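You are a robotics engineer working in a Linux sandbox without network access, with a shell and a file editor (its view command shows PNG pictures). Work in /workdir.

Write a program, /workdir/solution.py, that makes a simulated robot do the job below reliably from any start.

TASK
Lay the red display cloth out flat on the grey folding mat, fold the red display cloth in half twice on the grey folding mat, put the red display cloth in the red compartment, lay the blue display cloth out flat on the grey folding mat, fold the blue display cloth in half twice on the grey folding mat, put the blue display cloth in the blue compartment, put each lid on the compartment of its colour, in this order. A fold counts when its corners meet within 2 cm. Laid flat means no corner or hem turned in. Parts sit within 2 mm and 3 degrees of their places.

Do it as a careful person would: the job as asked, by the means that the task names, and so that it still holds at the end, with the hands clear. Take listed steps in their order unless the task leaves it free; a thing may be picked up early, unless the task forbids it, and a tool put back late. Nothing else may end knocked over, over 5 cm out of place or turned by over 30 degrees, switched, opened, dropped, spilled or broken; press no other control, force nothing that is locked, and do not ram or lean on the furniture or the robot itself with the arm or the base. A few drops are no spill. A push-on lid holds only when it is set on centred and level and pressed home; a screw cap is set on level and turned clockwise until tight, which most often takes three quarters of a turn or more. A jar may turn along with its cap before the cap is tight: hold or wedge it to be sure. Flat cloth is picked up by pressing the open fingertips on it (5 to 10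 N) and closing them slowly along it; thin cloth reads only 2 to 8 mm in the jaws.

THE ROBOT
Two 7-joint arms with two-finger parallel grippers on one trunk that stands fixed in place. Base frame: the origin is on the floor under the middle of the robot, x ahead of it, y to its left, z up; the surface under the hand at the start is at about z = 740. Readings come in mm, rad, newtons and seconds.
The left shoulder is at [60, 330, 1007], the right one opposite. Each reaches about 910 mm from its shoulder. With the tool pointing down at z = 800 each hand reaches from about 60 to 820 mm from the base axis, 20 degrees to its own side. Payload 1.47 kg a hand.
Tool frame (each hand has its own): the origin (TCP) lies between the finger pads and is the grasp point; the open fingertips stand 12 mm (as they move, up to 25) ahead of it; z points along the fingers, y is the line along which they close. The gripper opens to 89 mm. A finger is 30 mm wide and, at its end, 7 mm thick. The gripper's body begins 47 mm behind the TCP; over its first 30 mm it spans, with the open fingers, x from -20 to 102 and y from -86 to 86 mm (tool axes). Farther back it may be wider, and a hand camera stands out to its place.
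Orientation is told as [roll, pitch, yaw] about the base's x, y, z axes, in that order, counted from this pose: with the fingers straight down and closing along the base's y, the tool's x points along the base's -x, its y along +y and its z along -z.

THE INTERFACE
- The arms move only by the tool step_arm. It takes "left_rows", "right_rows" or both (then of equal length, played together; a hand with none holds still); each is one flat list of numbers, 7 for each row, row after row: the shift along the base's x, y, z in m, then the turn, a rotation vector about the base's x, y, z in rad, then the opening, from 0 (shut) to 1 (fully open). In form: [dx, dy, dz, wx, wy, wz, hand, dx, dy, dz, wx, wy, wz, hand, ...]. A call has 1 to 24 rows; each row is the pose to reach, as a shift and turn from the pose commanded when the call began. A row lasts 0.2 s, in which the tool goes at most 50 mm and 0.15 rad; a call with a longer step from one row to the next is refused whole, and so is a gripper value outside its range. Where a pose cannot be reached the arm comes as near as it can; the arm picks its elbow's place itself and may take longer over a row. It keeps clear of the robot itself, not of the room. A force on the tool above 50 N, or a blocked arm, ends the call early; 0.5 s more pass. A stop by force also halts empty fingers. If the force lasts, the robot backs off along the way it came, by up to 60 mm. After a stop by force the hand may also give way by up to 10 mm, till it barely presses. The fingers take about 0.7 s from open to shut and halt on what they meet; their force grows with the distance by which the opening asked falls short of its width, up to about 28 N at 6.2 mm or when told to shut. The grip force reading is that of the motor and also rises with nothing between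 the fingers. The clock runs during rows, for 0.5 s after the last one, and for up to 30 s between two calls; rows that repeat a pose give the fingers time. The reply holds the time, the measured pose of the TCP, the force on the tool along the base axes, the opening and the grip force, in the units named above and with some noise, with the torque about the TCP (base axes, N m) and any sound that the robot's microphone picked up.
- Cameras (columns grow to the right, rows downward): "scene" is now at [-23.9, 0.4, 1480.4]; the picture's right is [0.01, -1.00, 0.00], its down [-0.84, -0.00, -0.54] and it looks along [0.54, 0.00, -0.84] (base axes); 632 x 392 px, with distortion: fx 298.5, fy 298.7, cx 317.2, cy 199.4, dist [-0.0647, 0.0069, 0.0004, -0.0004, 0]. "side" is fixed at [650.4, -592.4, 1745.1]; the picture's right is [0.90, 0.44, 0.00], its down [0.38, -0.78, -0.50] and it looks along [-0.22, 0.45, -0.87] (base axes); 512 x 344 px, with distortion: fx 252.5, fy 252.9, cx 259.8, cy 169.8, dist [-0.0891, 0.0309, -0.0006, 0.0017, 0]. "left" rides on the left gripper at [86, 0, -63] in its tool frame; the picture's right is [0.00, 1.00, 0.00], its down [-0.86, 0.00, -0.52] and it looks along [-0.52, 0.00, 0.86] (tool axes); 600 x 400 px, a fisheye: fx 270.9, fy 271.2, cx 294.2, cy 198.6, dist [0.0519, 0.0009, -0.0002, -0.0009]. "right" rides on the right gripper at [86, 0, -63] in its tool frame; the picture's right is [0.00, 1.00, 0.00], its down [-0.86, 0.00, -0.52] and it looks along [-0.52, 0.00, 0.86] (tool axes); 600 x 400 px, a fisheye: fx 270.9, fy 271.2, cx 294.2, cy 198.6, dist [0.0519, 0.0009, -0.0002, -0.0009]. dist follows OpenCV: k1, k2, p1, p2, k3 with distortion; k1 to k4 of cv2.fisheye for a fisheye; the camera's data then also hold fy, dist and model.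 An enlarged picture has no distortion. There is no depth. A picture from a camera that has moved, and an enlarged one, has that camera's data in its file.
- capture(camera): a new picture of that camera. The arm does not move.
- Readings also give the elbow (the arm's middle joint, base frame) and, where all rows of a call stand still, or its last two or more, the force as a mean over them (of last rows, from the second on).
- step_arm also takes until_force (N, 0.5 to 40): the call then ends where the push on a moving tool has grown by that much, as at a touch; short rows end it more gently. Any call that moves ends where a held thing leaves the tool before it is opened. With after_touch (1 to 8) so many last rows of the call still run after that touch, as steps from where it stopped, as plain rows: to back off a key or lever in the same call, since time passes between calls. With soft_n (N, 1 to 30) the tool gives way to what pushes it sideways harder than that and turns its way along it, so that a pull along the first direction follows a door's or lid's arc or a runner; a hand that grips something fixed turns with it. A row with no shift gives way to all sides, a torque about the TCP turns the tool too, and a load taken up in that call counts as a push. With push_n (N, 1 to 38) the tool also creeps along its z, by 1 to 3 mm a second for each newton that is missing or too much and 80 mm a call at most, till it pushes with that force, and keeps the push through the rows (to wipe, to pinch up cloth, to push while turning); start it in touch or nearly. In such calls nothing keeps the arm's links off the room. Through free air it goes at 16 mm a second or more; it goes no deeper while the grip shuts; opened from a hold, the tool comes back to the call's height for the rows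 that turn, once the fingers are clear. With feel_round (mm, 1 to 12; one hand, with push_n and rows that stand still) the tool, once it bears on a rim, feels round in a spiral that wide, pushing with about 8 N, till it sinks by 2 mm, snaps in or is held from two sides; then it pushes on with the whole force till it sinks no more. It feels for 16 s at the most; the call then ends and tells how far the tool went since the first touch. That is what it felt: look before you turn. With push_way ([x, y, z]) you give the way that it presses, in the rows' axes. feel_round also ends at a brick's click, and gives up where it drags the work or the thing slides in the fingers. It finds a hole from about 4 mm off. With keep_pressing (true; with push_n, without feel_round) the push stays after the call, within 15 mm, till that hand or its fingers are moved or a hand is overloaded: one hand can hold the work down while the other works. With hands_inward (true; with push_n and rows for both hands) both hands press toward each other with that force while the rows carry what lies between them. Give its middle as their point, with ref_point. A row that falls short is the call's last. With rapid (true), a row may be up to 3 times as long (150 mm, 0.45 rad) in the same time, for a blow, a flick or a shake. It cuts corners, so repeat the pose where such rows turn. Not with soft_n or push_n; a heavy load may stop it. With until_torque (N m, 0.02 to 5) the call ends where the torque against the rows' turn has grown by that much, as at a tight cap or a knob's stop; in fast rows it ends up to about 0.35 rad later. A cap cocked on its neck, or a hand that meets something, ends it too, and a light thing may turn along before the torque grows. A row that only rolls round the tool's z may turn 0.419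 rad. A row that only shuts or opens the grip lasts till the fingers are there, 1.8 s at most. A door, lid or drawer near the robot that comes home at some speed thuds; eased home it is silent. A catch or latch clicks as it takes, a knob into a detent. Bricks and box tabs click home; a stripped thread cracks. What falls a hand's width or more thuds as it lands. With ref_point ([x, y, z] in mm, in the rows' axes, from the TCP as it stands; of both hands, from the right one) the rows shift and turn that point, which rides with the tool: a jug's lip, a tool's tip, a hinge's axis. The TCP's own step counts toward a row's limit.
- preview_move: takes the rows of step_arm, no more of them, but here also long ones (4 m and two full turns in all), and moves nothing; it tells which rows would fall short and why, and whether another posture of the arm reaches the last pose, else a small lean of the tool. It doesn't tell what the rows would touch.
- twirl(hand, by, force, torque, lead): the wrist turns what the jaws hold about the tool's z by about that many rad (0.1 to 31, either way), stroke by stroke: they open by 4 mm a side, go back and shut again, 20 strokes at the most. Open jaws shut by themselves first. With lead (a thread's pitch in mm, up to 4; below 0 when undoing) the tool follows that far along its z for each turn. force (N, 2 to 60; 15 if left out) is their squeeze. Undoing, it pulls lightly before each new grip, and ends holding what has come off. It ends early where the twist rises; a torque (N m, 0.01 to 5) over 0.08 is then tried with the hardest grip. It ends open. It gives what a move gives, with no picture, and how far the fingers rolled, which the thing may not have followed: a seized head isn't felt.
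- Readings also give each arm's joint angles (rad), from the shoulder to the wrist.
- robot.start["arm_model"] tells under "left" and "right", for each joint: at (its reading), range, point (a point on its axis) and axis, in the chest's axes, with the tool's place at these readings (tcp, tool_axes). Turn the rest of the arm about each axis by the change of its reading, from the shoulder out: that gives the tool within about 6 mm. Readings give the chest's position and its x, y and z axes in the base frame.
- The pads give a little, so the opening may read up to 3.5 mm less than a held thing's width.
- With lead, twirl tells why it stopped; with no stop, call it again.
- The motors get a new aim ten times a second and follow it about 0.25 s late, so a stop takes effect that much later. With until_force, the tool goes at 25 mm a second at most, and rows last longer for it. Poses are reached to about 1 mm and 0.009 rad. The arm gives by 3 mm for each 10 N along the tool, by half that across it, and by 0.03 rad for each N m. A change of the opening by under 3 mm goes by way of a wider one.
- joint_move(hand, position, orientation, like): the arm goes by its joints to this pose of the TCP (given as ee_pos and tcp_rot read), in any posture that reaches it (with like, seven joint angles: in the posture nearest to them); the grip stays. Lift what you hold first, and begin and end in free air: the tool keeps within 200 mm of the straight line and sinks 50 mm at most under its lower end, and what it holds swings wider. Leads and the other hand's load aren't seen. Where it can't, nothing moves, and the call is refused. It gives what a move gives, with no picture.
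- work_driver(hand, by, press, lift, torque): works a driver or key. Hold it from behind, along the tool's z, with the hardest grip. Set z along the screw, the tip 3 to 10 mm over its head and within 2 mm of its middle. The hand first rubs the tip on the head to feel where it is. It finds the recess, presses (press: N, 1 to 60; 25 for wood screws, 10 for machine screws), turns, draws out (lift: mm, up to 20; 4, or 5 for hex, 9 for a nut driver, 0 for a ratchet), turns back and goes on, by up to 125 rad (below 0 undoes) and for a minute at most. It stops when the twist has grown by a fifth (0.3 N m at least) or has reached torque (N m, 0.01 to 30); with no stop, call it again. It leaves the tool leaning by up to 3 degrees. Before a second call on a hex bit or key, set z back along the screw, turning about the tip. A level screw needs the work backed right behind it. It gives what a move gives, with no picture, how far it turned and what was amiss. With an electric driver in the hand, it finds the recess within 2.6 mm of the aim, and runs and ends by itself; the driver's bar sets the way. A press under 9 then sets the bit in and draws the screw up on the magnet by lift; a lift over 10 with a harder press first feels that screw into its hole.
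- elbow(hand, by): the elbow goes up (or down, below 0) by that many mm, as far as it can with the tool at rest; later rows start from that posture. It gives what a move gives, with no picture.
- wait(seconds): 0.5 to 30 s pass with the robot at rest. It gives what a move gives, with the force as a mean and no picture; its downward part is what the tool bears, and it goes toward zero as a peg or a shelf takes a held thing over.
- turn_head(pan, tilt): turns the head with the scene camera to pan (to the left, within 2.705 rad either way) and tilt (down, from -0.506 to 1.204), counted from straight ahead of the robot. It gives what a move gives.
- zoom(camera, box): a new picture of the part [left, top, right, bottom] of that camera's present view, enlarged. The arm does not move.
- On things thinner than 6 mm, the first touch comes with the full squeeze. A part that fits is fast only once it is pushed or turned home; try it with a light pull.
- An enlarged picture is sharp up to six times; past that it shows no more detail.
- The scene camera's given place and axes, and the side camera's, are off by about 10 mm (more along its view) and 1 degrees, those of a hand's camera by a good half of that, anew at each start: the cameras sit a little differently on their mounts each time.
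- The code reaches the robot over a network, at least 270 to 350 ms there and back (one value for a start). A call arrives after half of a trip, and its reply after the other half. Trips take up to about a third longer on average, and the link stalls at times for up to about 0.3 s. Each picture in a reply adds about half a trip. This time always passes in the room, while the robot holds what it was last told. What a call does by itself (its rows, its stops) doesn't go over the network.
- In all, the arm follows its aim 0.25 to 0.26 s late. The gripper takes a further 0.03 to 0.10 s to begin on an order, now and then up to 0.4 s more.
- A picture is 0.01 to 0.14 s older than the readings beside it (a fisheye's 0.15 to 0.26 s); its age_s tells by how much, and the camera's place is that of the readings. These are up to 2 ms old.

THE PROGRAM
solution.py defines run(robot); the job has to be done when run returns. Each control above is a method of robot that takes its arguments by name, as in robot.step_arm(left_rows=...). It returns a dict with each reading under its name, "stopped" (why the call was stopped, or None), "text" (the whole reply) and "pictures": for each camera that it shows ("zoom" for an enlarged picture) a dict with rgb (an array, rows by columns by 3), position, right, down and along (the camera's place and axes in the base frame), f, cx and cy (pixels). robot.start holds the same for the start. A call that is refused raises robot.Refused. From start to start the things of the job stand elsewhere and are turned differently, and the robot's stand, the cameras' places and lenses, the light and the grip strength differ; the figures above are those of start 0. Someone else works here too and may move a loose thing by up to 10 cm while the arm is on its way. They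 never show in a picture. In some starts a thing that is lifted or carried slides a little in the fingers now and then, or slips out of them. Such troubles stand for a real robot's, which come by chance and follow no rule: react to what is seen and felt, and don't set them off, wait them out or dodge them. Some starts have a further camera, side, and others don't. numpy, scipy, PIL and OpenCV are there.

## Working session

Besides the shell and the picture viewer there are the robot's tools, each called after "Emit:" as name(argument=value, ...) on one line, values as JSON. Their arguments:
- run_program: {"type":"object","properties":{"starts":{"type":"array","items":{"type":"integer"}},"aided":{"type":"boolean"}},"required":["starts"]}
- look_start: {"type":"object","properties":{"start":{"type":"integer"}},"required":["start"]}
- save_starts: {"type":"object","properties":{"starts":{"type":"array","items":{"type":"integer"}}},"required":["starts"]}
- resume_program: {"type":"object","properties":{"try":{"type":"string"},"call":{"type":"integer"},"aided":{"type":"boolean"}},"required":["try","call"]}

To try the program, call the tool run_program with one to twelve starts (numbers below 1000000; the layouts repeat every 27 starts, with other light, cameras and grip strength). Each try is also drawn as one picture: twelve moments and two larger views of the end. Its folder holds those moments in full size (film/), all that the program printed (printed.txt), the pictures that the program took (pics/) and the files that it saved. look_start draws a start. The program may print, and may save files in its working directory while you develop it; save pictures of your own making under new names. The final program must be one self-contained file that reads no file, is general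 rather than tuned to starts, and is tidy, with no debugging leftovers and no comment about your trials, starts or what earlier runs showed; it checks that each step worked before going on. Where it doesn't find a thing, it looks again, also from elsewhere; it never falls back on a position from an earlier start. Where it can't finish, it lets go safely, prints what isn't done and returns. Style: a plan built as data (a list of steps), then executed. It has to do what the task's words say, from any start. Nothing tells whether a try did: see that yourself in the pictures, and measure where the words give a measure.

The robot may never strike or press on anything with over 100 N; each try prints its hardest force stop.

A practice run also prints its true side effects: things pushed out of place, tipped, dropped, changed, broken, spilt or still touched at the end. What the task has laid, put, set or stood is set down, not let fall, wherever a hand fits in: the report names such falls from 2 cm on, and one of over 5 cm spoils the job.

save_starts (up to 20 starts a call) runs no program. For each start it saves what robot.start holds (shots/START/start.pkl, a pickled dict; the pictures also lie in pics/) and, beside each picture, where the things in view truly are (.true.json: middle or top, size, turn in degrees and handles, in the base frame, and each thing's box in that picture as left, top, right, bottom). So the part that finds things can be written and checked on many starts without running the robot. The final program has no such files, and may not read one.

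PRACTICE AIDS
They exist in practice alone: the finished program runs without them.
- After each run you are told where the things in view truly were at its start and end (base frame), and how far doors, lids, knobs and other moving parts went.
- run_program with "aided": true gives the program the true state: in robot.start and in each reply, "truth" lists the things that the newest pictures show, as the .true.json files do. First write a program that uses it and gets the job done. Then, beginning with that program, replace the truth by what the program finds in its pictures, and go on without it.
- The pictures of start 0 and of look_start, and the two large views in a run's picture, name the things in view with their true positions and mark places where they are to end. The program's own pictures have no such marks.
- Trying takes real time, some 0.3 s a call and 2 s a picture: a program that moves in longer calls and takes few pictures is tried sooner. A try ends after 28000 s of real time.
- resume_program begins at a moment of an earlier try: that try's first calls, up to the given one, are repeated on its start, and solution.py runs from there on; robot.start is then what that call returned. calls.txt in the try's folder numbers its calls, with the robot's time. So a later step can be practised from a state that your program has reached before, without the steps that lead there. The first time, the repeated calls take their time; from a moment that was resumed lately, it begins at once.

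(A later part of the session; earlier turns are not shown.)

```bash
cd /workdir; cat dev/cloth.py; cat dev/exp12.py dev/exp13.py; cat dev/story.py
```

```text
# ---------------------------------------------------------------- reading a cloth's shape

# A pinch begins with one finger depth mm in from the grip's point and the other margin mm out from it, the first one
# higher by tilt. They meet at the outer finger (meet 0), which draws the top layer along, or at the inner one (meet 1).
Pinch = namedtuple("Pinch", "depth margin meet tilt last_tilt")
HEM, PLEAT = Pinch(24, 8, 0.0, 0.03, 0.04), Pinch(19, 19, 0.5, 0.0, 0.0)
TWO_LAYERS, FOUR_LAYERS = Pinch(40, 8, 1.0, 0.035, 0.08), Pinch(30, 8, 1.0, 0.03, 0.05)
Grip = namedtuple("Grip", "xy inward pinch", defaults=[HEM])
Tip = namedtuple("Tip", "index xy angle bluntness")
RIGHT, FAR, NEAR = 0, 1, 3
FAR_RIGHT, FAR_LEFT, NEAR_LEFT = 1, 2, 3


def deeper(pinch, misses):
    return pinch._replace(depth=pinch.depth + 4 * misses, margin=pinch.margin + 3 * misses)


class Cloth:
    """A cloth as seen from above: its outline, anticlockwise with a point for every mm, and the tips on it."""

    def __init__(self, outline):
        points = gaussian_filter1d(outline, 1.2, axis=0, mode="wrap")
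        area = cv2.contourArea(points.astype(np.float32), True)
        points = np.vstack([points, points[:1]])[::1 if area > 0 else -1]
        along = np.r_[0, np.cumsum(np.linalg.norm(np.diff(points, axis=0), axis=1))]
        self.outline = np.stack([np.interp(np.arange(along[-1]), along, values) for values in points.T], axis=1)
        self.spread = abs(area) / CLOTH_SIDE ** 2
        self.middle, self.yaw = self.outline.mean(axis=0), wrap(enclosing(self.outline)[0].yaw, np.pi / 2)
        coarse, fine = self.angles(0, 14), self.angles(0, 5)
        wide = self.angles(5, 30)
        indices = np.flatnonzero((coarse == minimum_filter1d(coarse, 25, mode="wrap")) & (coarse < 150))
        self.tips = [Tip(k, self.outline[k], wide[k], fine[k]) for k in indices]

    def point(self, index):
        return self.outline[np.asarray(index) % len(self.outline)]

    def angles(self, near, far):
        """The inner angle, in degrees, between the stretches of outline on either side of each point."""
        k = np.arange(len(self.outline))
        ahead, behind = ((self.point(k + way * far) - self.point(k + way * near)) @ [1, 1j] for way in (1, -1))
        return np.degrees(np.angle(behind * ahead.conj()) + 0.6) % 360 - np.degrees(0.6)

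    def bulges(self, first, length):
        """How far the outline stands out of, and falls back from, the chord over a stretch of it."""
        points = self.point(first + np.sign(length) * np.arange(abs(length) + 1))
        inward = (points - points[0]) @ across(unit(points[-1] - points[0])) * np.sign(length)
        return -inward.min(), inward.max()

    def straight_run(self, tip, way):
        return next((run for run in range(20, 260, 4) if max(self.bulges(tip.index + 3 * way, way * run)) > 4), 260)

    def grip(self, tip, way, along=15):
        """A grip on the hem, so far from the tip along the outline (way is 1 or -1)."""
        k = tip.index + way * int(along)
        return Grip(self.point(k), way * across(unit(self.point(k + 16 * way) - self.point(k - 10 * way))))

    def edge_grip(self, xy, inward, pinch):
        """A grip where a finger that comes in along the line through xy meets the cloth."""
        in_line = self.outline[np.abs((self.outline - xy) @ across(inward)) < FINGER_WIDTH / 2]
        return Grip(xy + inward * ((in_line - xy) @ inward).min(), inward, pinch)

    def side_grip(self, side, along, pinch=HEM):
        """A grip on a side of the cloth, so far from its first corner (or back from its second one, below zero)."""
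        first, second = np.roll(self.corners(), -side, axis=0)[:2]
        hem = unit(second - first)
        return self.edge_grip((first if along > 0 else second) + along * hem, across(hem), pinch)

    def extremes(self):
        """The indices of the four outermost points: near right, far right, far left, near left."""
        return [int(np.argmax(self.outline @ towards(self.yaw + np.pi / 4 * k))) for k in (-3, -1, 1, 3)]

    def corners(self):
        """Where the sides would meet at the four outermost points if no corner were bent."""
        return np.array([squared_corner(self.point(k + np.arange(-40, 41)), self.yaw, self.point(k) - self.middle)
                         for k in self.extremes()])

    def sides(self):
        """The lengths of the right, far, left and near side."""
        return np.linalg.norm(np.roll(self.corners(), -1, axis=0) - self.corners(), axis=1)

    def corners_cut(self):
        """How much is missing at each corner."""
        return cdist(self.corners(), self.outline).min(axis=1)

    def gap(self, view, corner, z, hidden):
        """How far apart the layers' corners lie at one of the four corners: those in view and those known to be hidden."""
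        point = self.corners()[corner]
        axes = np.array([axis * np.sign(axis @ (self.middle - point)) for axis in Spot(0, 0, self.yaw).axes])
        close = self.outline[np.linalg.norm(self.outline - point, axis=1) < 60]
        outermost = [close[np.argmin(close @ axes.T @ towards(angle))] for angle in (0.4, np.pi / 2 - 0.4)]
        insets = [max(0.0, innermost_hem(view, point, along, inward, z)) for inward, along in permutations(axes)]
        return pdist([*outermost, point + insets @ axes, *(xy for xy in hidden if distance(xy, point) < 60)]).max()

    def lies_open(self):
        return self.spread > 0.95 and self.sides().min() > 0.94 * CLOTH_SIDE

    def lies_flat(self, slack=0.0):
        return (self.spread > 0.99 - slack / 400 and self.sides().min() > CLOTH_SIDE - 4 - slack
                and self.corners_cut().max() < 7 + slack)

    def lies_halved(self):
        return 0.46 < self.spread < 0.56 and (np.abs(self.sides() - [127, 258, 127, 258]) < [8, 12, 8, 12]).all()

    def lies_quartered(self):
        return 0.22 < self.spread < 0.31 and (np.abs(self.sides() - 124) < 18).all()

    def pairs(self, let_go, spreads):
        """Pairs of grips, the best first, given where the cloth was let go and its spreads before the last two-handed moves."""
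        no_gain = bool(spreads) and self.spread < spreads[-1] + 0.03 and len(let_go) == 2
        stalled = len(spreads) > 2 and self.spread < min(spreads[-3] + 0.05, 0.9)
        hems = [] if stalled else self.hem_pairs(let_go, no_gain)
        options = self.side_pairs() if self.spread > 0.93 else []
        options += hems if self.spread > 0.54 else []
        options += self.side_pairs()[:1] if self.spread > 0.78 and not stalled else []
        options += self.triangle_pairs(let_go) if 0 < len(spreads) < 4 and len(let_go) == 2 and self.spread < 0.65 else []
        options += hems if self.spread > 0.4 and spreads else []
        return options + (self.head_and_tail_pairs(let_go) if len(let_go) == 1 else [])

    def side_pairs(self):
        """Grips for a cloth that lies open. Taken by its far side it is turned over, so tucked-under corners come on top."""
        along = 15 + 1.4 * np.maximum(self.corners_cut() - 4, 0)
        right, far, left, near = ((self.side_grip(side, along[side]), self.side_grip(side, -along[side - 3])) for side in range(4))
        round_the_corner = [(right[1], far[1]), (right[1], left[0])]
        return [far, *round_the_corner, near] if along[1:3].max() > 19 else [far, near, *round_the_corner]

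    def triangle_pairs(self, let_go):
        """Grips for a cloth that was held by opposite corners: one of these, and the corner that hung lowest."""
        ends = [min(self.tips, key=lambda tip: distance(tip.xy, xy)) for xy in let_go]
        upward = across(unit(ends[1].xy - ends[0].xy))
        apex = max(self.tips, key=lambda tip: abs((tip.xy - ends[0].xy) @ upward) - 0.3 * tip.angle)
        if distance(ends[0].xy, ends[1].xy) < 1.15 * CLOTH_SIDE or apex.angle > 135 or abs((apex.xy - ends[0].xy) @ upward) < 95:
            return []
        options = []
        for end in ends:
            way = 1 if (apex.index - end.index) % len(self.outline) < len(self.outline) / 2 else -1
            options += [(100 * (top == way) + 20 * (foot != way) - self.straight_run(apex, -way) / 4 + end.bluntness,
                         (self.grip(end, foot, 22), self.grip(apex, top, 12))) for top, foot in product((1, -1), repeat=2)]
        return [grips for _, grips in sorted(options, key=lambda option: option[0])]

    def hem_pairs(self, let_go, fresh):
        """Pairs of grips at what may be the two ends of one hem, the likeliest first; if fresh, not the pair just let go."""
        options = []
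        for a, b in permutations(self.tips, 2):
            length, span = (b.index - a.index) % len(self.outline), distance(a.xy, b.xy)
            if not 0.74 * CLOTH_SIDE < span < 1.04 * CLOTH_SIDE or length > 1.3 * CLOTH_SIDE:
                continue
            out, back = self.bulges(a.index, length)
            doubt = max(0, 0.96 * CLOTH_SIDE - span) / 25 + max(0, span - CLOTH_SIDE) / 5 + max(0, out - 6) / 10 + max(0, back - 8) / 20
            for tip in (a, b):
                doubt += max(0, tip.angle - 96) / 10 + max(0, 82 - tip.angle) / 40 + max(0, tip.bluntness - 125) / 25
            used = sum(any(distance(tip.xy, xy) < 45 for xy in let_go) for tip in (a, b))
            doubt += 0.4 * used
            if doubt < 3 and not (fresh and used == 2):
                options += [(doubt + 0.8 * (first == second), (self.grip(a, first), self.grip(b, second)))
                            for first, second in ((1, -1), (1, 1), (-1, -1))]
        return [grips for _, grips in sorted(options, key=lambda option: option[0])]

    def head_and_tail_pairs(self, let_go):
        """Grips for a cloth that was dragged out by one point. Its tail is a free corner; stretched between the head
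        and the hem beside that corner, the cloth keeps just one fold, which leaves a whole hem uncovered."""
        tail = max(self.tips, key=lambda tip: distance(tip.xy, let_go[0]))
        head = max(self.tips, key=lambda tip: distance(tip.xy, tail.xy))
        length = distance(head.xy, tail.xy)
        if length < 1.08 * CLOTH_SIDE:
            return []
        run, way = max((self.straight_run(tail, way), way) for way in (1, -1))
        free = length > 1.22 * CLOTH_SIDE and 65 < tail.angle < 115 and run > 60
        return [(self.grip(head, side, 18), self.grip(tail, way, along))
                for along in (min(run - 28, 58) if free else 15, 30) for side in (-way, way)]

    def single_grips(self, shunned):
        """Grips at the tips, first at those that are most like a free corner and away from the shunned places."""
        def doubt(tip):
            return (max(tip.angle, 70) + tip.bluntness - 0.3 * distance(tip.xy, self.middle)
                    + 80 * any(distance(tip.xy, xy) < 45 for xy in shunned))

        return [(self.grip(tip, pick((1, -1), key=lambda way: (self.straight_run(tip, way), way)), along),)
                for along, pick in ((17, max), (17, min), (55, max)) for tip in sorted(self.tips, key=doubt)]
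def _gap(self,g,view,corner,z):
    r=_spy[0];t=r.truth.get(_looks[-1]['colour']+' display cloth',{})
    print('   GAP',(r.n,_looks[-1]['colour'],_sys._getframe(5).f_code.co_name if self.spread<.4 else 'half%d'%corner,z,round(float(g),1),self.sides().round().tolist(),t.get('own_corners')))
_after(Cloth,'gap',_gap)
def run(robot):
    r=Spy(robot,2100)
    try: _run(r)
    except BaseException: print(_tb.format_exc()[-900:])
def run(robot):
    r=Spy(robot,1600);k=[r.id]
    def put(j,c):
        global BY_THE_SPINE
        k[0]+=1;BY_THE_SPINE=k[0]%4==0;print('   VARIANT','spine' if BY_THE_SPINE else 'near');j.stow(c)
    def lax(j,c,cloth,view,corners,z,hidden=()):
        if max(cloth.gap(view, corner, z, hidden) for corner in corners)>30: raise Unfolded('apart')
    Job.check_corners=lax
    _after(Job,'release',lambda j,res,*a:_sys._getframe(3).f_code.co_name=='quarter' and snap(j,'rel'))
    _after(Job,'box_stands',lambda j,res,*a:snap(j,'wall'))
    PLAN[:]=[s._replace(action={'stow':put}.get(s.action.__name__,s.action)) for s in PLAN[:-2]]
    try: _run(r)
    except BaseException: print(_tb.format_exc()[-900:])
import os,sys,re,numpy as np
from scipy.spatial.distance import pdist
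short={'the cloth is not in the fingers':'miss','the hem has bunched up in the fingers':'BUNCH'}
for d in sys.argv[1:]:
    print(d.split('start')[-1],end=':');order=None;n=0;lay=near=True
    for l in open(d+'/log.txt'):
        if l[0]=='#': n=int(l.split()[0][1:])
        if l.startswith('   CLOTH'):
            sides=l[l.index('sides')+6:l.index('cut')].replace('.','')
            if '[[' in l: last=np.array(eval(l[l.index('[['):]))
        if l.startswith('Done: lay'): order=[np.argmax(last[:,:2]@v) for v in((1,1),(-1,1),(-1,-1),(1,-1))];print('\n  %s%d'%(l.split()[3][0],n),end=' ');lay=False;seen=0
        off=lambda c:'|'.join('%d,%d,%d'%tuple(c[i]-c[0]) for i in(1,2,3))
        if l.startswith('   GAP'):
            _,col,who,z,g,s,c=eval(l[7:]);last=np.array(c);c=last[order]
            if who=='half1': print('R%.0f(%d,%d,%d)'%(g,*c[2]-c[3]),end=' ')
            elif who=='half2': print('L%.0f(%d,%d,%d)'%(g,*c[1]-c[0]),end=' ')
            else:
                if z>745 and near: c=c@[[0,-1,0],[1,0,0],[0,0,1]];print('near',end='')
                seen+=1;print('%s%.0f:%.0f/%.0f'%('B' if z>745 else 'M',g,pdist(c[:,:2]).max(),pdist(c).max())+('[%s]'%off(c) if seen!=2 else ''),end=' ')
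        if l.startswith('   VARIANT'): near='near' in l
        if l.startswith('   SNAP') and os.environ.get('S'): t=eval(l[8:]);print('%s[%s]'%(t[0],off(np.array(t[3])[order]).split('|',1)[1]),end=' ')
        if l.startswith('Trying') and not(lay and 'not in the' in l): t=l[14:].strip()[:-1];print('<%s>'%short.get(t,t[:60]),end=' ')
        if l.startswith('Could'):
            t=l.split(': ',1)[1].strip();lay=True;c=last[order] if order else None
            print('X%d'%n,'' if 'apart' in t else 'half %s R(%d,%d,%d) L(%d,%d,%d)'%(sides,*c[2]-c[3],*c[1]-c[0]) if 'in half' in t else 'four '+sides+off(c) if 'in four' in t else t[:70],end=' ')
        if l.startswith('Done: put'): print('OK',end=' ')
        if re.match(r'\w*Error|Not done: put the blue lid',l): print(l.strip()[:60],end=' ')
    print()
```

```bash
cd /workdir; cat dev/motion.py; cat dev/spy.py; cat dev/lg.sh
```

```text
# ---------------------------------------------------------------- moving

class Pose:
    """A hand's pose, told by its fingertips: xy is their middle and z their lowest point.

    facing is the bearing of the camera's side of the hand, counted on without wrapping; the fingers close across it.
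    lean is the way the fingers point off the vertical, and its length is the angle.
    """

    def __init__(self, xy, z, facing, lean=(0.0, 0.0), opening=0.0):
        self.xy, self.z, self.facing = np.array(xy, float), float(z), float(facing)
        self.lean, self.opening = np.array(lean, float), float(opening)

    @staticmethod
    def of_tool(tcp, turn, near_facing, opening):
        fingers = turn.apply([0, 0, 1])
        lean = unit(fingers[:2]) * np.arccos(np.clip(-fingers[2], -1, 1))
        facing = heading((Rotation.from_rotvec([-lean[1], lean[0], 0]) * turn).apply([1, 0, 0]))
        return Pose((0, 0), 0, near_facing + wrap(facing - near_facing), lean, opening).with_point_at(np.zeros(3), tcp)

    def but(self, **changes):
        return Pose(**{**vars(self), **changes})

    def shifted(self, xy=(0.0, 0.0), z=0.0):
        return self.but(xy=self.xy + xy, z=self.z + z)

    def blend(self, other, t):
        return Pose(**{name: value + t * (getattr(other, name) - value) for name, value in vars(self).items()})

    def with_point_at(self, tool_point, place):
        shift = place - self.tcp - self.rotation.apply(tool_point)
        return self.shifted(shift[:2], shift[2])

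    @property
    def rotation(self):
        return Rotation.from_rotvec([self.lean[1], -self.lean[0], 0]) * Rotation.from_euler("xz", [np.pi, self.facing])

    @property
    def tcp(self):
        axes = self.rotation.as_matrix()
        dip = np.abs(axes[2, :2]) @ [FINGER_WIDTH / 2, min(self.opening, 45) / 2 + FINGER_THICKNESS]
        drawn_back = (self.opening - 18) ** 2 / 390
        return np.array([*self.xy, self.z + dip]) - (FINGER_AHEAD - drawn_back) * axes[:, 2]


def each(poses, change):
    return {hand: change(pose) for hand, pose in poses.items()}


class Arms:
    """Moves the two hands through waypoints, each a dict of poses by hand, and keeps them apart."""

    def __init__(self, robot):
        self.robot = robot
        self.reading = robot.start
        chest = np.array(robot.start["chest position"])
        self.shoulder = {hand: chest + robot.start["arm_model"][hand]["point"][0] for hand in HANDS}
        self.height_error = dict.fromkeys(HANDS, 0.0)
        self.pose = {}
        for hand in HANDS:
            roll = SIDE[hand] * self.reading[hand + "_joint angles"][6]
            self.pose[hand] = self.measured(hand, self.bearing(hand, self.reading[hand + "_ee_pos"][:2]) + roll)

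    def bearing(self, hand, xy):
        return heading(xy - self.shoulder[hand][:2])

    def range_to(self, hand, xy):
        return distance(xy, self.shoulder[hand][:2])

    def width(self, hand):
        return self.reading[hand + "_grip_width"]

    def tool_frame(self, hand):
        turn = Rotation.from_euler("xyz", self.reading[hand + "_tcp_rot"]) * Rotation.from_euler("y", np.pi)
        return np.array(self.reading[hand + "_ee_pos"], float), turn

    def measured(self, hand, near_facing=None, opening=None):
        near_facing = self.pose[hand].facing if near_facing is None else near_facing
        pose = Pose.of_tool(*self.tool_frame(hand), near_facing, self.width(hand) if opening is None else opening)
        return pose.shifted(z=-self.height_error[hand])

    def take_bearings(self, hands):
        """Counts further moves from where the hands really are, which takes out the arms' sag."""
        for hand in hands:
            self.pose[hand] = self.measured(hand, opening=self.pose[hand].opening)

    def overreach(self, hand, pose):
        fingers = pose.rotation.apply([0, 0, 1])
        arm = pose.tcp - WRIST_BEHIND * fingers - self.shoulder[hand]
        along = arm @ fingers
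        return np.hypot(along, np.linalg.norm(arm - along * fingers) - WRIST_ASIDE) - WRIST_REACH

    def reachable(self, hand, pose):
        """The pose, leaning outward as much as the arm needs to get there."""
        outward = towards(self.bearing(hand, pose.xy))
        for _ in range(12):
            missing = self.overreach(hand, pose)
            if missing <= 1:
                return pose
            pose = pose.but(lean=pose.lean + min(missing / 270, 0.2) * outward)
        raise Setback(f"the {hand} hand cannot reach {np.round(pose.tcp)}")

    def rock(self, hand, poses):
        """The least lean about the fingers' closing line, which keeps both tips down, that puts the poses within reach."""
        way = towards(poses[0].facing) * np.sign(np.cos(poses[0].facing - self.bearing(hand, poses[0].xy)))
        for angle in np.arange(0, 0.31, 0.02):
            if all(self.overreach(hand, pose.but(lean=pose.lean + angle * way)) < -3 for pose in poses):
                return angle * way
        return None

    def can_face(self, hand, pose):
        return abs(pose.facing - self.bearing(hand, pose.xy)) <= WRIST_ROLL

    def clearance(self, poses):
        """The gap between the two hands with their cameras, wrists and forearms."""
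        middles = []
        for hand in HANDS:
            balls = poses[hand].tcp + poses[hand].rotation.apply(HAND_BALLS[:, :3])
            wrist = poses[hand].tcp + poses[hand].rotation.apply([0, 0, -WRIST_BEHIND])
            home = unit((self.shoulder[hand] - wrist) * [1, 1, 0])
            middles.append(np.vstack([balls, wrist + np.outer([76, 150], home)]))
        radii = np.r_[HAND_BALLS[:, 3], 60, 60]
        return (cdist(*middles) - radii - radii[:, None]).min()

    def rows(self, waypoints, speed=240.0, least_rows=1):
        rows = [self.pose]
        for waypoint in waypoints:
            waypoint, fewest = waypoint if isinstance(waypoint, tuple) else (waypoint, least_rows)
            last = rows[-1]
            goal = {hand: self.reachable(hand, pose) for hand, pose in waypoint.items()}
            count = max(fewest, *(distance(pose.tcp, last[hand].tcp) / (speed * ROW_TIME) for hand, pose in goal.items()),
                        *(np.hypot(pose.facing - last[hand].facing, distance(pose.lean, last[hand].lean)) / ROW_TURN
                          for hand, pose in goal.items()))
            for count in int(np.ceil(count)) + np.array([0, 1, 2, 4, 8, 16]):
                leg = [{**last, **{hand: self.reachable(hand, last[hand].blend(pose, (k + 1) / count))
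                                   for hand, pose in goal.items()}} for k in range(count)]
                if all((b[hand].rotation * a[hand].rotation.inv()).magnitude() < 0.149 and distance(a[hand].tcp, b[hand].tcp) < 49.9
                       for a, b in zip([last] + leg, leg) for hand in goal):
                    break
            rows += leg
        return rows[1:]

    def keeps_apart(self, rows):
        return min(map(self.clearance, rows), default=0) >= min(0, self.clearance(self.pose) - 2)

    def play(self, rows, **options):
        """Sends rows to the robot. Returns why they ended early, or None."""
        hands = [hand for hand in HANDS if any(row[hand] is not self.pose[hand] for row in rows)]
        for first in range(0, len(rows), ROWS_PER_CALL):
            part = rows[first:first + ROWS_PER_CALL]
            numbers = {hand + "_rows": [number for row in part for number in self.numbers(hand, row[hand])] for hand in hands}
            self.reading = self.robot.step_arm(**numbers, **options)
            trouble = self.reading["stopped"] or ("out of reach" if "out of reach" in self.reading["text"] else None)
            self.pose = dict(part[-1])
            if trouble or "push_n" in options:
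                for hand in hands:
                    self.pose[hand] = self.measured(hand, part[len(part) // 2][hand].facing, part[-1][hand].opening)
            if trouble:
                return trouble
        return None

    def numbers(self, hand, pose):
        start = self.pose[hand]
        turn = (pose.rotation * start.rotation.inv()).as_rotvec()
        return [float(number) for number in (*(pose.tcp - start.tcp) / 1000, *turn, np.clip(pose.opening / FULL_OPENING, 0, 1))]

    def attempt(self, *waypoints, speed=240.0, least_rows=1, **options):
        """A move that may be stopped. Returns why it was, or None."""
        rows = self.rows(waypoints, speed, least_rows)
        if not self.keeps_apart(rows):
            raise Setback("the hands would meet")
        return self.play(rows, **options)

    def move(self, *waypoints, **options):
        trouble = self.attempt(*waypoints, **options)
        if trouble:
            raise Setback(f"a move ended early: {trouble}")

    def unwind(self, hand):
        """Brings the elbow back over the arm's line if the joints have wound up. The hand ends where it is."""
        joints, pose = self.reading[hand + "_joint angles"], self.pose[hand]
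        if abs(joints[2]) > WOUND_UP or abs(joints[4]) > 2 * WOUND_UP or joints[5] < 0:
            bearing = self.bearing(hand, pose.xy - WRIST_BEHIND * pose.lean)
            like = np.array([-SIDE[hand] * bearing, 0, 0, joints[3], 0, 1.2, SIDE[hand] * (pose.facing - bearing)])
            angles = (pose.rotation * Rotation.from_euler("y", -np.pi)).as_euler("xyz")
            with suppress(self.robot.Refused):
                self.reading = self.robot.joint_move(hand=hand, position=pose.tcp.tolist(), orientation=angles.tolist(), like=like.tolist())
                if self.reading["stopped"]:
                    self.take_bearings([hand])

    def route(self, goals):
        """Rows that take hands to their goals above everything on the table, and round each other if need be, or None."""
        risen = {hand: self.pose[hand].but(z=max(self.pose[hand].z, CLEAR_Z)) for hand in goals}
        above = each(goals, lambda pose: pose.but(z=max(pose.z, CLEAR_Z)))
        for apart in (0, 50, 100, 160):
            detour = [{hand: pose.shifted((0, SIDE[hand] * apart)) for hand, pose in poses.items()} for poses in (risen, above)]
            making_way = {hand: pose if self.pose[hand].z >= CLEAR_Z else self.pose[hand] for hand, pose in detour[0].items()}
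            rows = self.rows([making_way, {hand: pose.but(z=risen[hand].z) for hand, pose in making_way.items()}, *detour, above, goals],
                             least_rows=0)
            if self.keeps_apart(rows):
                return rows
        return None

    def travel(self, goals):
        for hand in goals:
            if self.pose[hand].opening > 0 and self.pose[hand].z > CLEAR_Z + 80 > goals[hand].z:
                self.unwind(hand)
        rows = self.route(goals)
        trouble = "the hands would meet" if rows is None else self.play(rows)
        if trouble:
            raise Setback(f"a move ended early: {trouble}")

    def aside(self, hand, xy):
        """A pose that leaves the room over xy to the other hand. What the hand holds stays level in it."""
        pose = self.pose[hand]
        outward = max(SIDE[hand] * xy[1] + 400, SIDE[hand] * pose.xy[1])
        place = np.array([np.clip(xy[0], 400, 480), SIDE[hand] * np.clip(outward, 200, 680)])
        if pose.opening == 0:
            return pose.but(xy=place, z=TABLE_Z + 200)
        bearing = self.bearing(hand, place)
        return Pose(place, TABLE_Z + 200, np.clip(pose.facing, bearing - 2, bearing + 2), opening=FULL_OPENING)

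    def vantage(self, hand, xy, height, facing, offset=(0.0, 0.0)):
        """A pose with the camera aimed at xy from as nearly above xy + offset as the arm allows, clear of the fingers."""
        outward = towards(self.bearing(hand, xy))
        for short in sorted(range(-240, 500, 20), key=abs):
            slant = short * outward - offset
            lean = 0.28 * towards(facing) + unit(slant) * np.arctan2(np.linalg.norm(slant), height)
            pose = Pose(xy, 0, facing, lean, FULL_OPENING).with_point_at(CAMERA_AT, lifted(xy - slant, TABLE_Z + height))
            if self.overreach(hand, pose) <= -10 and self.range_to(hand, pose.xy - WRIST_BEHIND * lean) >= NEAREST_REACH:
                return pose
        raise Setback(f"the {hand} hand cannot look at {np.round(xy)}")

# ---------------- development harness ----------------
import time as _time, pickle as _pickle, os as _os, traceback as _tb, sys as _sys
cv2.setNumThreads(1);np.set_printoptions(precision=2,suppress=True,linewidth=200)
import signal as _signal, threading as _threading, builtins as _builtins
class Watchdog(BaseException): pass
def _alarm(*a): raise Watchdog()
_log=open('log.txt','w')
def print(*a,**k): _builtins.print(*a,file=_log,flush=True)
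class Spy:
    def __init__(s,robot,limit=900):
        _signal.signal(_signal.SIGALRM,_alarm);_signal.alarm(limit)
        t=_threading.Timer(limit+90,lambda:_os._exit(3));t.daemon=True;t.start()
        s._r=robot;s.start=robot.start;s.Refused=robot.Refused;s.n=0;s.truth={};s.t0=_time.time();s.last=robot.start;s._truth(robot.start);s.job=None
        try: s.id=int(_os.getcwd().split('start')[-1].split('_')[0])
        except Exception: s.id=0
    def _truth(s,o):
        t=o.get('truth',[])
        if isinstance(t,dict): t=t['things']
        for x in t: s.truth[x['name']]=x
        return t
    def __getattr__(s,name):
        def f(**k):
            try: o=getattr(s._r,name)(**k);s.n+=1
            except s.Refused as e: print('   REFUSED',name,e);raise
            opts={a:(round(b,2) if isinstance(b,float) else b) for a,b in k.items() if not a.endswith('_rows') and a not in('box','position','orientation','like')}
            fr=_sys._getframe(1);who=[]
            while fr and len(who)<2:
                if isinstance(fr.f_locals.get('self'),Job) and not fr.f_code.co_name.startswith(('<','_')): who.append(fr.f_code.co_name)
                fr=fr.f_back
            who='<'.join(who)
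            line='#%d %s %s%s r%.0f t%s'%(s.n,who,'' if name=='step_arm' else name,list(opts.values()) or '',_time.time()-s.t0,o.get('time_s',''))
            if 'left_ee_pos' in o:
                s.last=o
                for h in('left','right'):
                    if h+'_rows' in k or k.get('hand')==h:
                        line+=' | %s n%d %s F%s w%.1f g%.0f j%.1f,%.1f,%.1f,%.1f'%(h[0].upper(),len(k.get(h+'_rows',[]))//7,o[h+'_ee_pos'],[round(x) for x in o[h+'_ft_force']],o[h+'_grip_width'],o[h+'_grasp_force'],o[h+'_joint angles'][2],*o[h+'_joint angles'][4:])
                ex=[l for l in o['text'].split('\n') if not l.startswith(('left_','right_','chest','head','time_s','left joints','right joints'))]
                if ex: line+=' !! '+' / '.join(ex)
            print(line.replace(', ',','))
            if o.get('pictures'):
                tr=s._truth(o)
                for c,p in o['pictures'].items():
                    cam=k.get('camera','scene');j=s.job
                    cv2.imwrite('p%03d.png'%s.n,p['rgb'][:,:,::-1],[cv2.IMWRITE_PNG_COMPRESSION,1])
                    _pickle.dump(dict(pic={a:b for a,b in p.items() if a!='rgb'},cam=cam,who=who,truth=tr,mount=j and j.eyes.mount[cam],gains=j and j.eyes.gains[cam],mat=j and j.mat and j.mat.numbers(),box=j and j.box and j.box.numbers(),
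                                      reading={a:b for a,b in s.last.items() if a not in('pictures','truth','text')}),open('p%03d.pkl'%s.n,'wb'))
            return o
        return f
def _after(cls,name,fn):
    old=getattr(cls,name)
    def _new(self,*a,**k):
        r=old(self,*a,**k)
        try: fn(self,r,*a)
        except Exception: print(_tb.format_exc())
        return r
    setattr(cls,name,_new)
_looks=[]
def _save(): _pickle.dump(_looks,open('looks.pkl','wb'))
def _cl(self,c,colour,*a):
    t=self.robot.truth.get(colour+' display cloth',{});_looks.append(dict(n=self.robot.n,colour=colour,outline=c.outline,truth=t,grips={},step=_sys._getframe(2).f_code.co_name));_save()
    print('   CLOTH',colour,'spread %.2f'%c.spread,'sides',c.sides().round(),'cut',c.corners_cut().round(),'TRUE',t.get('lies_open'),t.get('top_z'),np.array(t.get('own_corners',[]),int).tolist())
_after(Job,'see_cloth',_cl)
_old_pinch=Job.pinch
def _pinch(self,grips,poses,*a,**k):
    if _looks: _looks[-1]['grips']={h:tuple(g[:2]) for h,g in grips.items()};_save()
    try: return _old_pinch(self,grips,poses,*a,**k)
    finally:
        if _looks: _looks[-1]['widths']={h:self.arms.width(h) for h in grips};_save()
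Job.pinch=_pinch
def _rel(self,name,key,spot):
    t=self.robot.truth.get(name)
    return (spot.xy.round(1),round(np.degrees(spot.yaw),1)) if not t else ('err',(spot.xy-t[key][:2]).round(1),round(np.degrees(wrap(spot.yaw-np.radians(t['yaw']),np.pi/2)),1))
_after(Eyes,'calibrate',lambda self,r,*a:print('   CAL',*_rel(self,'grey folding mat','top',r[0]),np.round(r[1],2),{c:(m*[1,1,1,1e3,1e3,1e3]).round(1).tolist() for c,m in self.mount.items()}))
_after(Job,'survey',lambda self,r,*a:print('   HEIGHT',self.arms.height_error))
_after(Job,'see_box',lambda self,r,*a:print('   BOX',*_rel(self,'cloth box','centre',self.box)))
_after(Job,'see_lid',lambda self,r,c,*a:print('   LID',*_rel(self,c+' box lid','centre',r)))
def _lf(self,r,*a):
    t=_spy[0].truth.get(self.colour+' box lid')
    if _sys._getframe(2).f_code.co_name!='find_lid': print('   LIDFIT',r.middle.round(1),'tilt %.1f seen %.2f'%(np.degrees(r.tilt),r.seen),t and ('err',(r.middle-t['centre']+[0,0,4]).round(1),round(float(np.degrees(wrap(r.yaw-np.radians(t['yaw']),np.pi/2))),1),t['tilt']))
_spy=[]
_after(Lid,'fit',_lf)
_after(Job,'__init__',lambda self,r,robot:_spy.append(robot))
_after(Block,'fit',lambda self,r,v,s,*a:_sys._getframe(2).f_code.co_name in('box_stands','see_box') and print('   BOXFIT',(r[0].numbers()-s.numbers()).round(2),round(r[1],2)))
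_after(Job,'__init__',lambda self,r,robot:setattr(robot,'job',self))
_old_fc=find_corner
def find_corner(view,colour,near,*a):
    p=_old_fc(view,colour,near,*a);t=_spy[0].truth.get(colour+' display cloth',{})
    print('   CORNER',near.round(),p.round(),'TRUE',np.array(t.get('own_corners',[]),int).tolist());return p
def trace(*names):
    def after(self,res,*a):
        fr=_sys._getframe(1)
        while fr and fr.f_code.co_name not in names: fr=fr.f_back
        if not fr: return
        r=self.robot;h=min(HANDS,key=lambda h:self.pose[h].z);o=r._r.zoom(camera=h,box=[134,50,454,370]);r._truth(o);r.k=vars(r).get('k',0)+1
        cv2.imwrite('t%03d.png'%r.k,o['pictures']['zoom']['rgb'][:,:,::-1])
        print('   TRACE%d'%r.k,fr.f_code.co_name[:4],*('%s%d,%d,%d w%.1f'%(h[0],*m.xy,m.z-MAT_Z,m.opening) for h in HANDS for m in[self.measured(h)] if m.z<930),'|',*('%d,%d,%d'%(x,y,z-MAT_Z) for x,y,z in r.truth[(_looks[-1]['colour'])+' display cloth']['own_corners']))
    _after(Arms,'play',after)
def _kind(name,k):
    old=getattr(Cloth,name)
    def _new(self,*a):
        r=old(self,*a)
        for g in r: _kinds[id(g[0].xy)]=(k,g)
        return r
    setattr(Cloth,name,_new)
_kinds={}
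for _n,_k in(('side_pairs','S'),('triangle_pairs','t'),('hem_pairs','h'),('head_and_tail_pairs','d'),('single_grips','s')): _kind(_n,_k)
def _fts(self,r,*a): _looks[-1]['kind']=[_kinds[id(g.xy)][0] for g in r[0].values() if id(g.xy) in _kinds][0]
_after(Job,'first_to_suit',_fts)
def _flat(self,r,*a): _looks[-1]['flat']=True;_save()
_after(Job,'lay_flat',_flat)
def snap(j,tag):
    r=j.robot;h=min(HANDS,key=lambda h:j.arms.pose[h].z);r.zoom(camera=h,box=[134,50,454,370]);t=r.truth[_looks[-1]['colour']+' display cloth']
    print('   SNAP',(tag,r.n,_looks[-1]['colour'],t['own_corners'],t['top_z'],j.arms.width(h)))
def _run(robot,run=run):
    PLAN[:]=[s._replace(action=getattr(Job,s.action.__name__,s.action)) for s in PLAN];run(robot)
#!/bin/bash
# lg.sh rundir lo hi
awk "/^#$2 /,/^#$(($3+1)) /" $1/log.txt | sed '$d' | sed 's/ j[-0-9.,]*//g; s/ r[0-9]* t[0-9.]*//; s/| L n[0-9]* [^|]*w8[89][^|]*//;s/| R n[0-9]* [^|]*w8[89][^|]*//; s/\([0-9][0-9]\)\.[0-9]/\1/g; s/, /,/g' | cut -c1-${W:-220}
```

```bash
cd /workdir; sed -i 's/def _gap(self,g,view,corner,z):/def _gap(self,g,view,corner,z,hidden):/' dev/exp12.py; sed -i "s/re.match(r'\\\\w\*Error/re.match(r'(?!TypeError: _gap)\\\\w*Error/" dev/story.py; grep -n "re.match" dev/story.py; S=1 python3 dev/story.py runs/042*; echo; for d in runs/042*; do echo $d; grep -E "carry_packet|VARIANT|'wall'" $d/log.txt | sed 's/ j[-0-9.,]*//g; s/ r[0-9]* t[0-9.]*//; s/| L n[0-9]* [^|]*w8[89][^|]*//; s/\([0-9][0-9]\)\.[0-9]/\1/g; s/, /,/g' | awk '{ if ($0 ~ /VARIANT|SNAP/) printf "\n%s\n", $0; else { match($0,/w[0-9.]+ /); printf "%s:%s", $1, substr($0,RSTART,RLENGTH) } }'; echo; done | grep -v '^$' | cut -c1-200
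```

```text
27:        if re.match(r'(?!TypeError: _gap)\w*Error|Not done: put the blue lid',l): print(l.strip()[:60],end=' ')
0:
  r76 rel[-14,10,4|3,-6,17] wall[-105,-50,6|-94,-48,14] X130 the red cloth does not lie folded in its compartment. 
  r170 <miss> X179 the red cloth no longer lies ready for it. 
  r200 rel[-16,8,6|-4,-7,3] wall[-98,-52,0|-70,-51,-2] X254 the red cloth does not lie folded in its compartment. 
10:X156 the red cloth does not come flat. 
  r167 rel[-24,-244,5|-45,-244,10] <BUNCH> rel[5,4,15|-19,6,14] wall[-17,-8,6|-2,-32,7] X232 the red cloth does not lie folded in its compartment. 
15:X153 the red cloth does not come flat. 
  r164 rel[-13,13,-2|8,8,15] wall[-10,13,-2|17,1,7] OK <miss> 
19:
  r70 X83 half [137 266 129 265]  R(28,17,14) L(0,10,11) 
  r103 rel[-15,13,-1|4,6,12] wall[-12,14,-1|7,0,11] OK <miss> 
  b219 rel[-6,5,14|-9,4,17] wall[-12,-7,8|-10,-1,7] X274  
20:
  r77 rel[3,1,5|5,-50,27] wall[-1,6,3|9,7,19] OK <miss> 
  b180 rel[-1,-5,17|-5,-9,13] wall[-4,2,6|-3,1,8] OK 
23:X165 the red cloth does not come flat. 
  r237 rel[1,11,10|-18,7,13] X265 four [135 142 134 147] -4,1,4|17,18,3|8,23,0 
24:
  r68 rel[0,8,10|2,2,11] wall[-7,0,5|1,3,4] OK <miss> 
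  b171 rel[-4,17,8|-2,6,6] wall[-11,-3,2|-4,3,2] X226 the blue cloth does not lie folded in its compartment. 
26:<the hands would meet> 
  r79 rel[-19,13,3|-10,6,4] wall[-71,-76,7|-65,-70,5] X133 the red cloth does not lie folded in its compartment. 
  r197 rel[-12,1,16|3,-4,14] wall[-6,-3,9|5,-17,4] X254 the red cloth does not lie folded in its compartment. 
4:
  r55 rel[4,1,12|2,-3,12] wall[-2,5,7|1,8,8] OK 
  b138 rel[-1,-247,11|7,-252,6] <BUNCH> rel[-12,2,2|1,-7,12] wall[-19,-70,4|-14,-61,9] X204 the blue cloth does not lie folded in its compartment. 
  b270 X284 half [141 240 132 264]  R(37,20,6) L(-2,-2,13) 
5:
  r69 rel[13,-5,13|7,-6,12] wall[-3,10,9|-1,9,10] OK <miss> <miss> 
  b191 rel[9,5,15|2,2,13] wall[-4,6,9|-1,0,7] OK 
7:
  r66 rel[-2,7,14|-6,-3,6] X94 four [134 139 135 147] 1,-1,1|16,18,0|18,16,0 
  r187 X200 half [129 260 139 260]  R(-12,9,13) L(-25,0,0) 
  r255 rel[-7,6,12|-3,-7,7] X283 four [138 138 147 135] -2,0,3|-4,6,9|17,-14,-1 
9:
  r94 rel[-6,15,8|4,1,11] X125 four [134 143 134 138] -6,-4,2|-6,15,6|5,3,3 
  r201 rel[-10,5,12|-3,-14,13] X229 four [133 143 133 138] -7,-1,7|-10,13,11|3,-7,10 

runs/042_start0
   VARIANT near
#111:w38 #112:w2.2 #113:w2.2 #114:w2.2 #115:#116:
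   SNAP ('wall',116,'red',[[404,89,744],[411,85,744],[317,37,758],[306,35,750]],806,2.2)
#117:w2.2 #118:w2.2 #119:w25 
   VARIANT near
#235:w37 #236:w2.5 #237:w2.5 #238:w2.5 #239:#240:
   SNAP ('wall',240,'red',[[414,94,749],[344,43,747],[316,42,749],[414,88,750]],805,2.5)
#241:w2.5 #242:w2.5 #243:w26 
runs/042_start10
   VARIANT near
#213:w37 #214:w2.7 #215:w2.7 #216:w2.4 #217:#218:
   SNAP ('wall',218,'red',[[512,43,749],[527,19,750],[529,51,743],[529,30,749]],812,2.4)
#219:w2.4 #220:w2.9 #221:w26 
runs/042_start15
   VARIANT spine
#200:w37 #201:w6.4 #202:w3.6 #203:w3.6 #204:#205:
   SNAP ('wall',205,'red',[[450,-189,752],[433,-190,745],[444,-194,747],[423,-177,743]],810,3.6)
#206:w3.6 #207:w3.6 #208:w25 
runs/042_start19
   VARIANT spine
#139:w38 #140:w3.6 #141:w3.6 #142:w3.6 #143:#144:
   SNAP ('wall',144,'red',[[377,-185,744],[384,-185,755],[365,-171,743],[380,-189,753]],806,3.6)
#145:w3.6 #146:w3.6 #147:w25 
   VARIANT near
#255:w38 #256:w6.3 #257:w6.3 #258:w3.3 #259:#260:
   SNAP ('wall',260,'blue',[[457,-177,744],[464,-171,743],[454,-172,750],[452,-178,751]],814,3.3)
#261:w3.3 #262:w3.3 #263:w25 
runs/042_start20
   VARIANT near
#112:w38 #113:w6.7 #114:w3.2 #115:w3.2 #116:#117:
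   SNAP ('wall',117,'red',[[339,-22,743],[348,-15,762],[338,-16,746],[340,-15,743]],805,3.2)
#118:w3.2 #119:w3.2 #120:w25 
   VARIANT near
#215:w38 #216:w4.0 #217:w3.5 #218:w3.3 #219:#220:
   SNAP ('wall',220,'blue',[[496,-33,751],[495,-32,749],[498,-33,747],[499,-34,743]],818,3.3)
#221:w3.3 #222:w3.3 #223:w26 
runs/042_start23
runs/042_start24
   VARIANT near
#103:w38 #104:w3.4 #105:w3.2 #106:w3.2 #107:#108:
   SNAP ('wall',108,'red',[[352,-49,743],[348,-69,746],[345,-49,748],[353,-46,747]],806,3.2)
#109:w3.2 #110:w3.2 #111:w26 
   VARIANT near
#207:w38 #208:w3.2 #209:w3.2 #210:w2.8 #211:#212:
   SNAP ('wall',212,'blue',[[520,-68,743],[516,-74,744],[509,-71,745],[516,-65,745]],812,2.8)
#213:w2.8 #214:w2.8 #215:w26 
runs/042_start26
   VARIANT near
#114:w87 #115:w2.7 #116:w2.6 #117:w2.6 #118:#119:
   SNAP ('wall',119,'red',[[453,1.0,745],[453,1.0,743],[388,-69,748],[382,-75,750]],813,2.6)
#120:w2.6 #121:w2.6 #122:w25 
   VARIANT spine
#235:w38 #236:w3.9 #237:w3.4 #238:w3.4 #239:#240:
   SNAP ('wall',240,'red',[[498,-79,746],[496,-85,752],[507,-99,747],[502,-82,743]],802,3.4)
#241:w3.4 #242:w3.4 #243:w25 
runs/042_start4
   VARIANT near
#90:w37 #91:w3.7 #92:w3.7 #93:w3.3 #94:#95:
   SNAP ('wall',95,'red',[[347,35,748],[345,35,750],[348,38,751],[347,30,743]],815,3.3)
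#96:w3.3 #97:w3.3 #98:w26 
   VARIANT near
#185:w37 #186:w2.6 #187:w2.4 #188:w2.4 #189:#190:
   SNAP ('wall',190,'blue',[[516,86,745],[517,86,743],[503,25,752],[498,16,747]],809,2.4)
#191:w2.4 #192:w2.4 #193:w26 
runs/042_start5
   VARIANT near
#104:w38 #105:w3.2 #106:w3.2 #107:w3.2 #108:#109:
   SNAP ('wall',109,'red',[[344,-107,748],[343,-115,752],[345,-116,753],[346,-125,743]],813,3.2)
#110:w3.2 #111:w3.2 #112:w25 
   VARIANT near
#226:w37 #227:w8.1 #228:w2.7 #229:w2.7 #230:#231:
   SNAP ('wall',231,'blue',[[506,-131,745],[501,-126,752],[504,-132,750],[505,-132,743]],801,2.7)
#232:w2.7 #233:w3.1 #234:w26 
runs/042_start7
runs/042_start9
```

```bash
cd /workdir; cat dev/f1.py; python3 dev/f1.py runs/042* 2>&1 | cut -c1-200 | head -40
```

```text
import numpy as np,sys
for d in sys.argv[1:]:
    ws=''
    for l in open(d+'/log.txt'):
        if l.startswith('   CLOTH'): last=np.array(eval(l[l.index('[['):])) if '[[' in l else last
        if 'pinch<fold_over' in l: ws=[x for x in l.split() if x[0]=='w']
        if l.startswith('Done: lay'): order=[np.argmax(last[:,:2]@v) for v in((1,1),(-1,1),(-1,-1),(1,-1))];z0=last[order][:,2]-742
        if l.startswith('   SNAP') and 'fold2' in l:
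            tag,n,col,c,top,w=eval(l[8:]);c=np.array(c)[order]-[0,0,742]
            print(d[-2:]+col[0],n,*z0,'L',int(c[0,2]),(c[1]-c[0]*[1,1,0]).astype(int).tolist(),'R',int(c[3,2]),(c[2]-c[3]*[1,1,0]).astype(int).tolist(),*ws)
```

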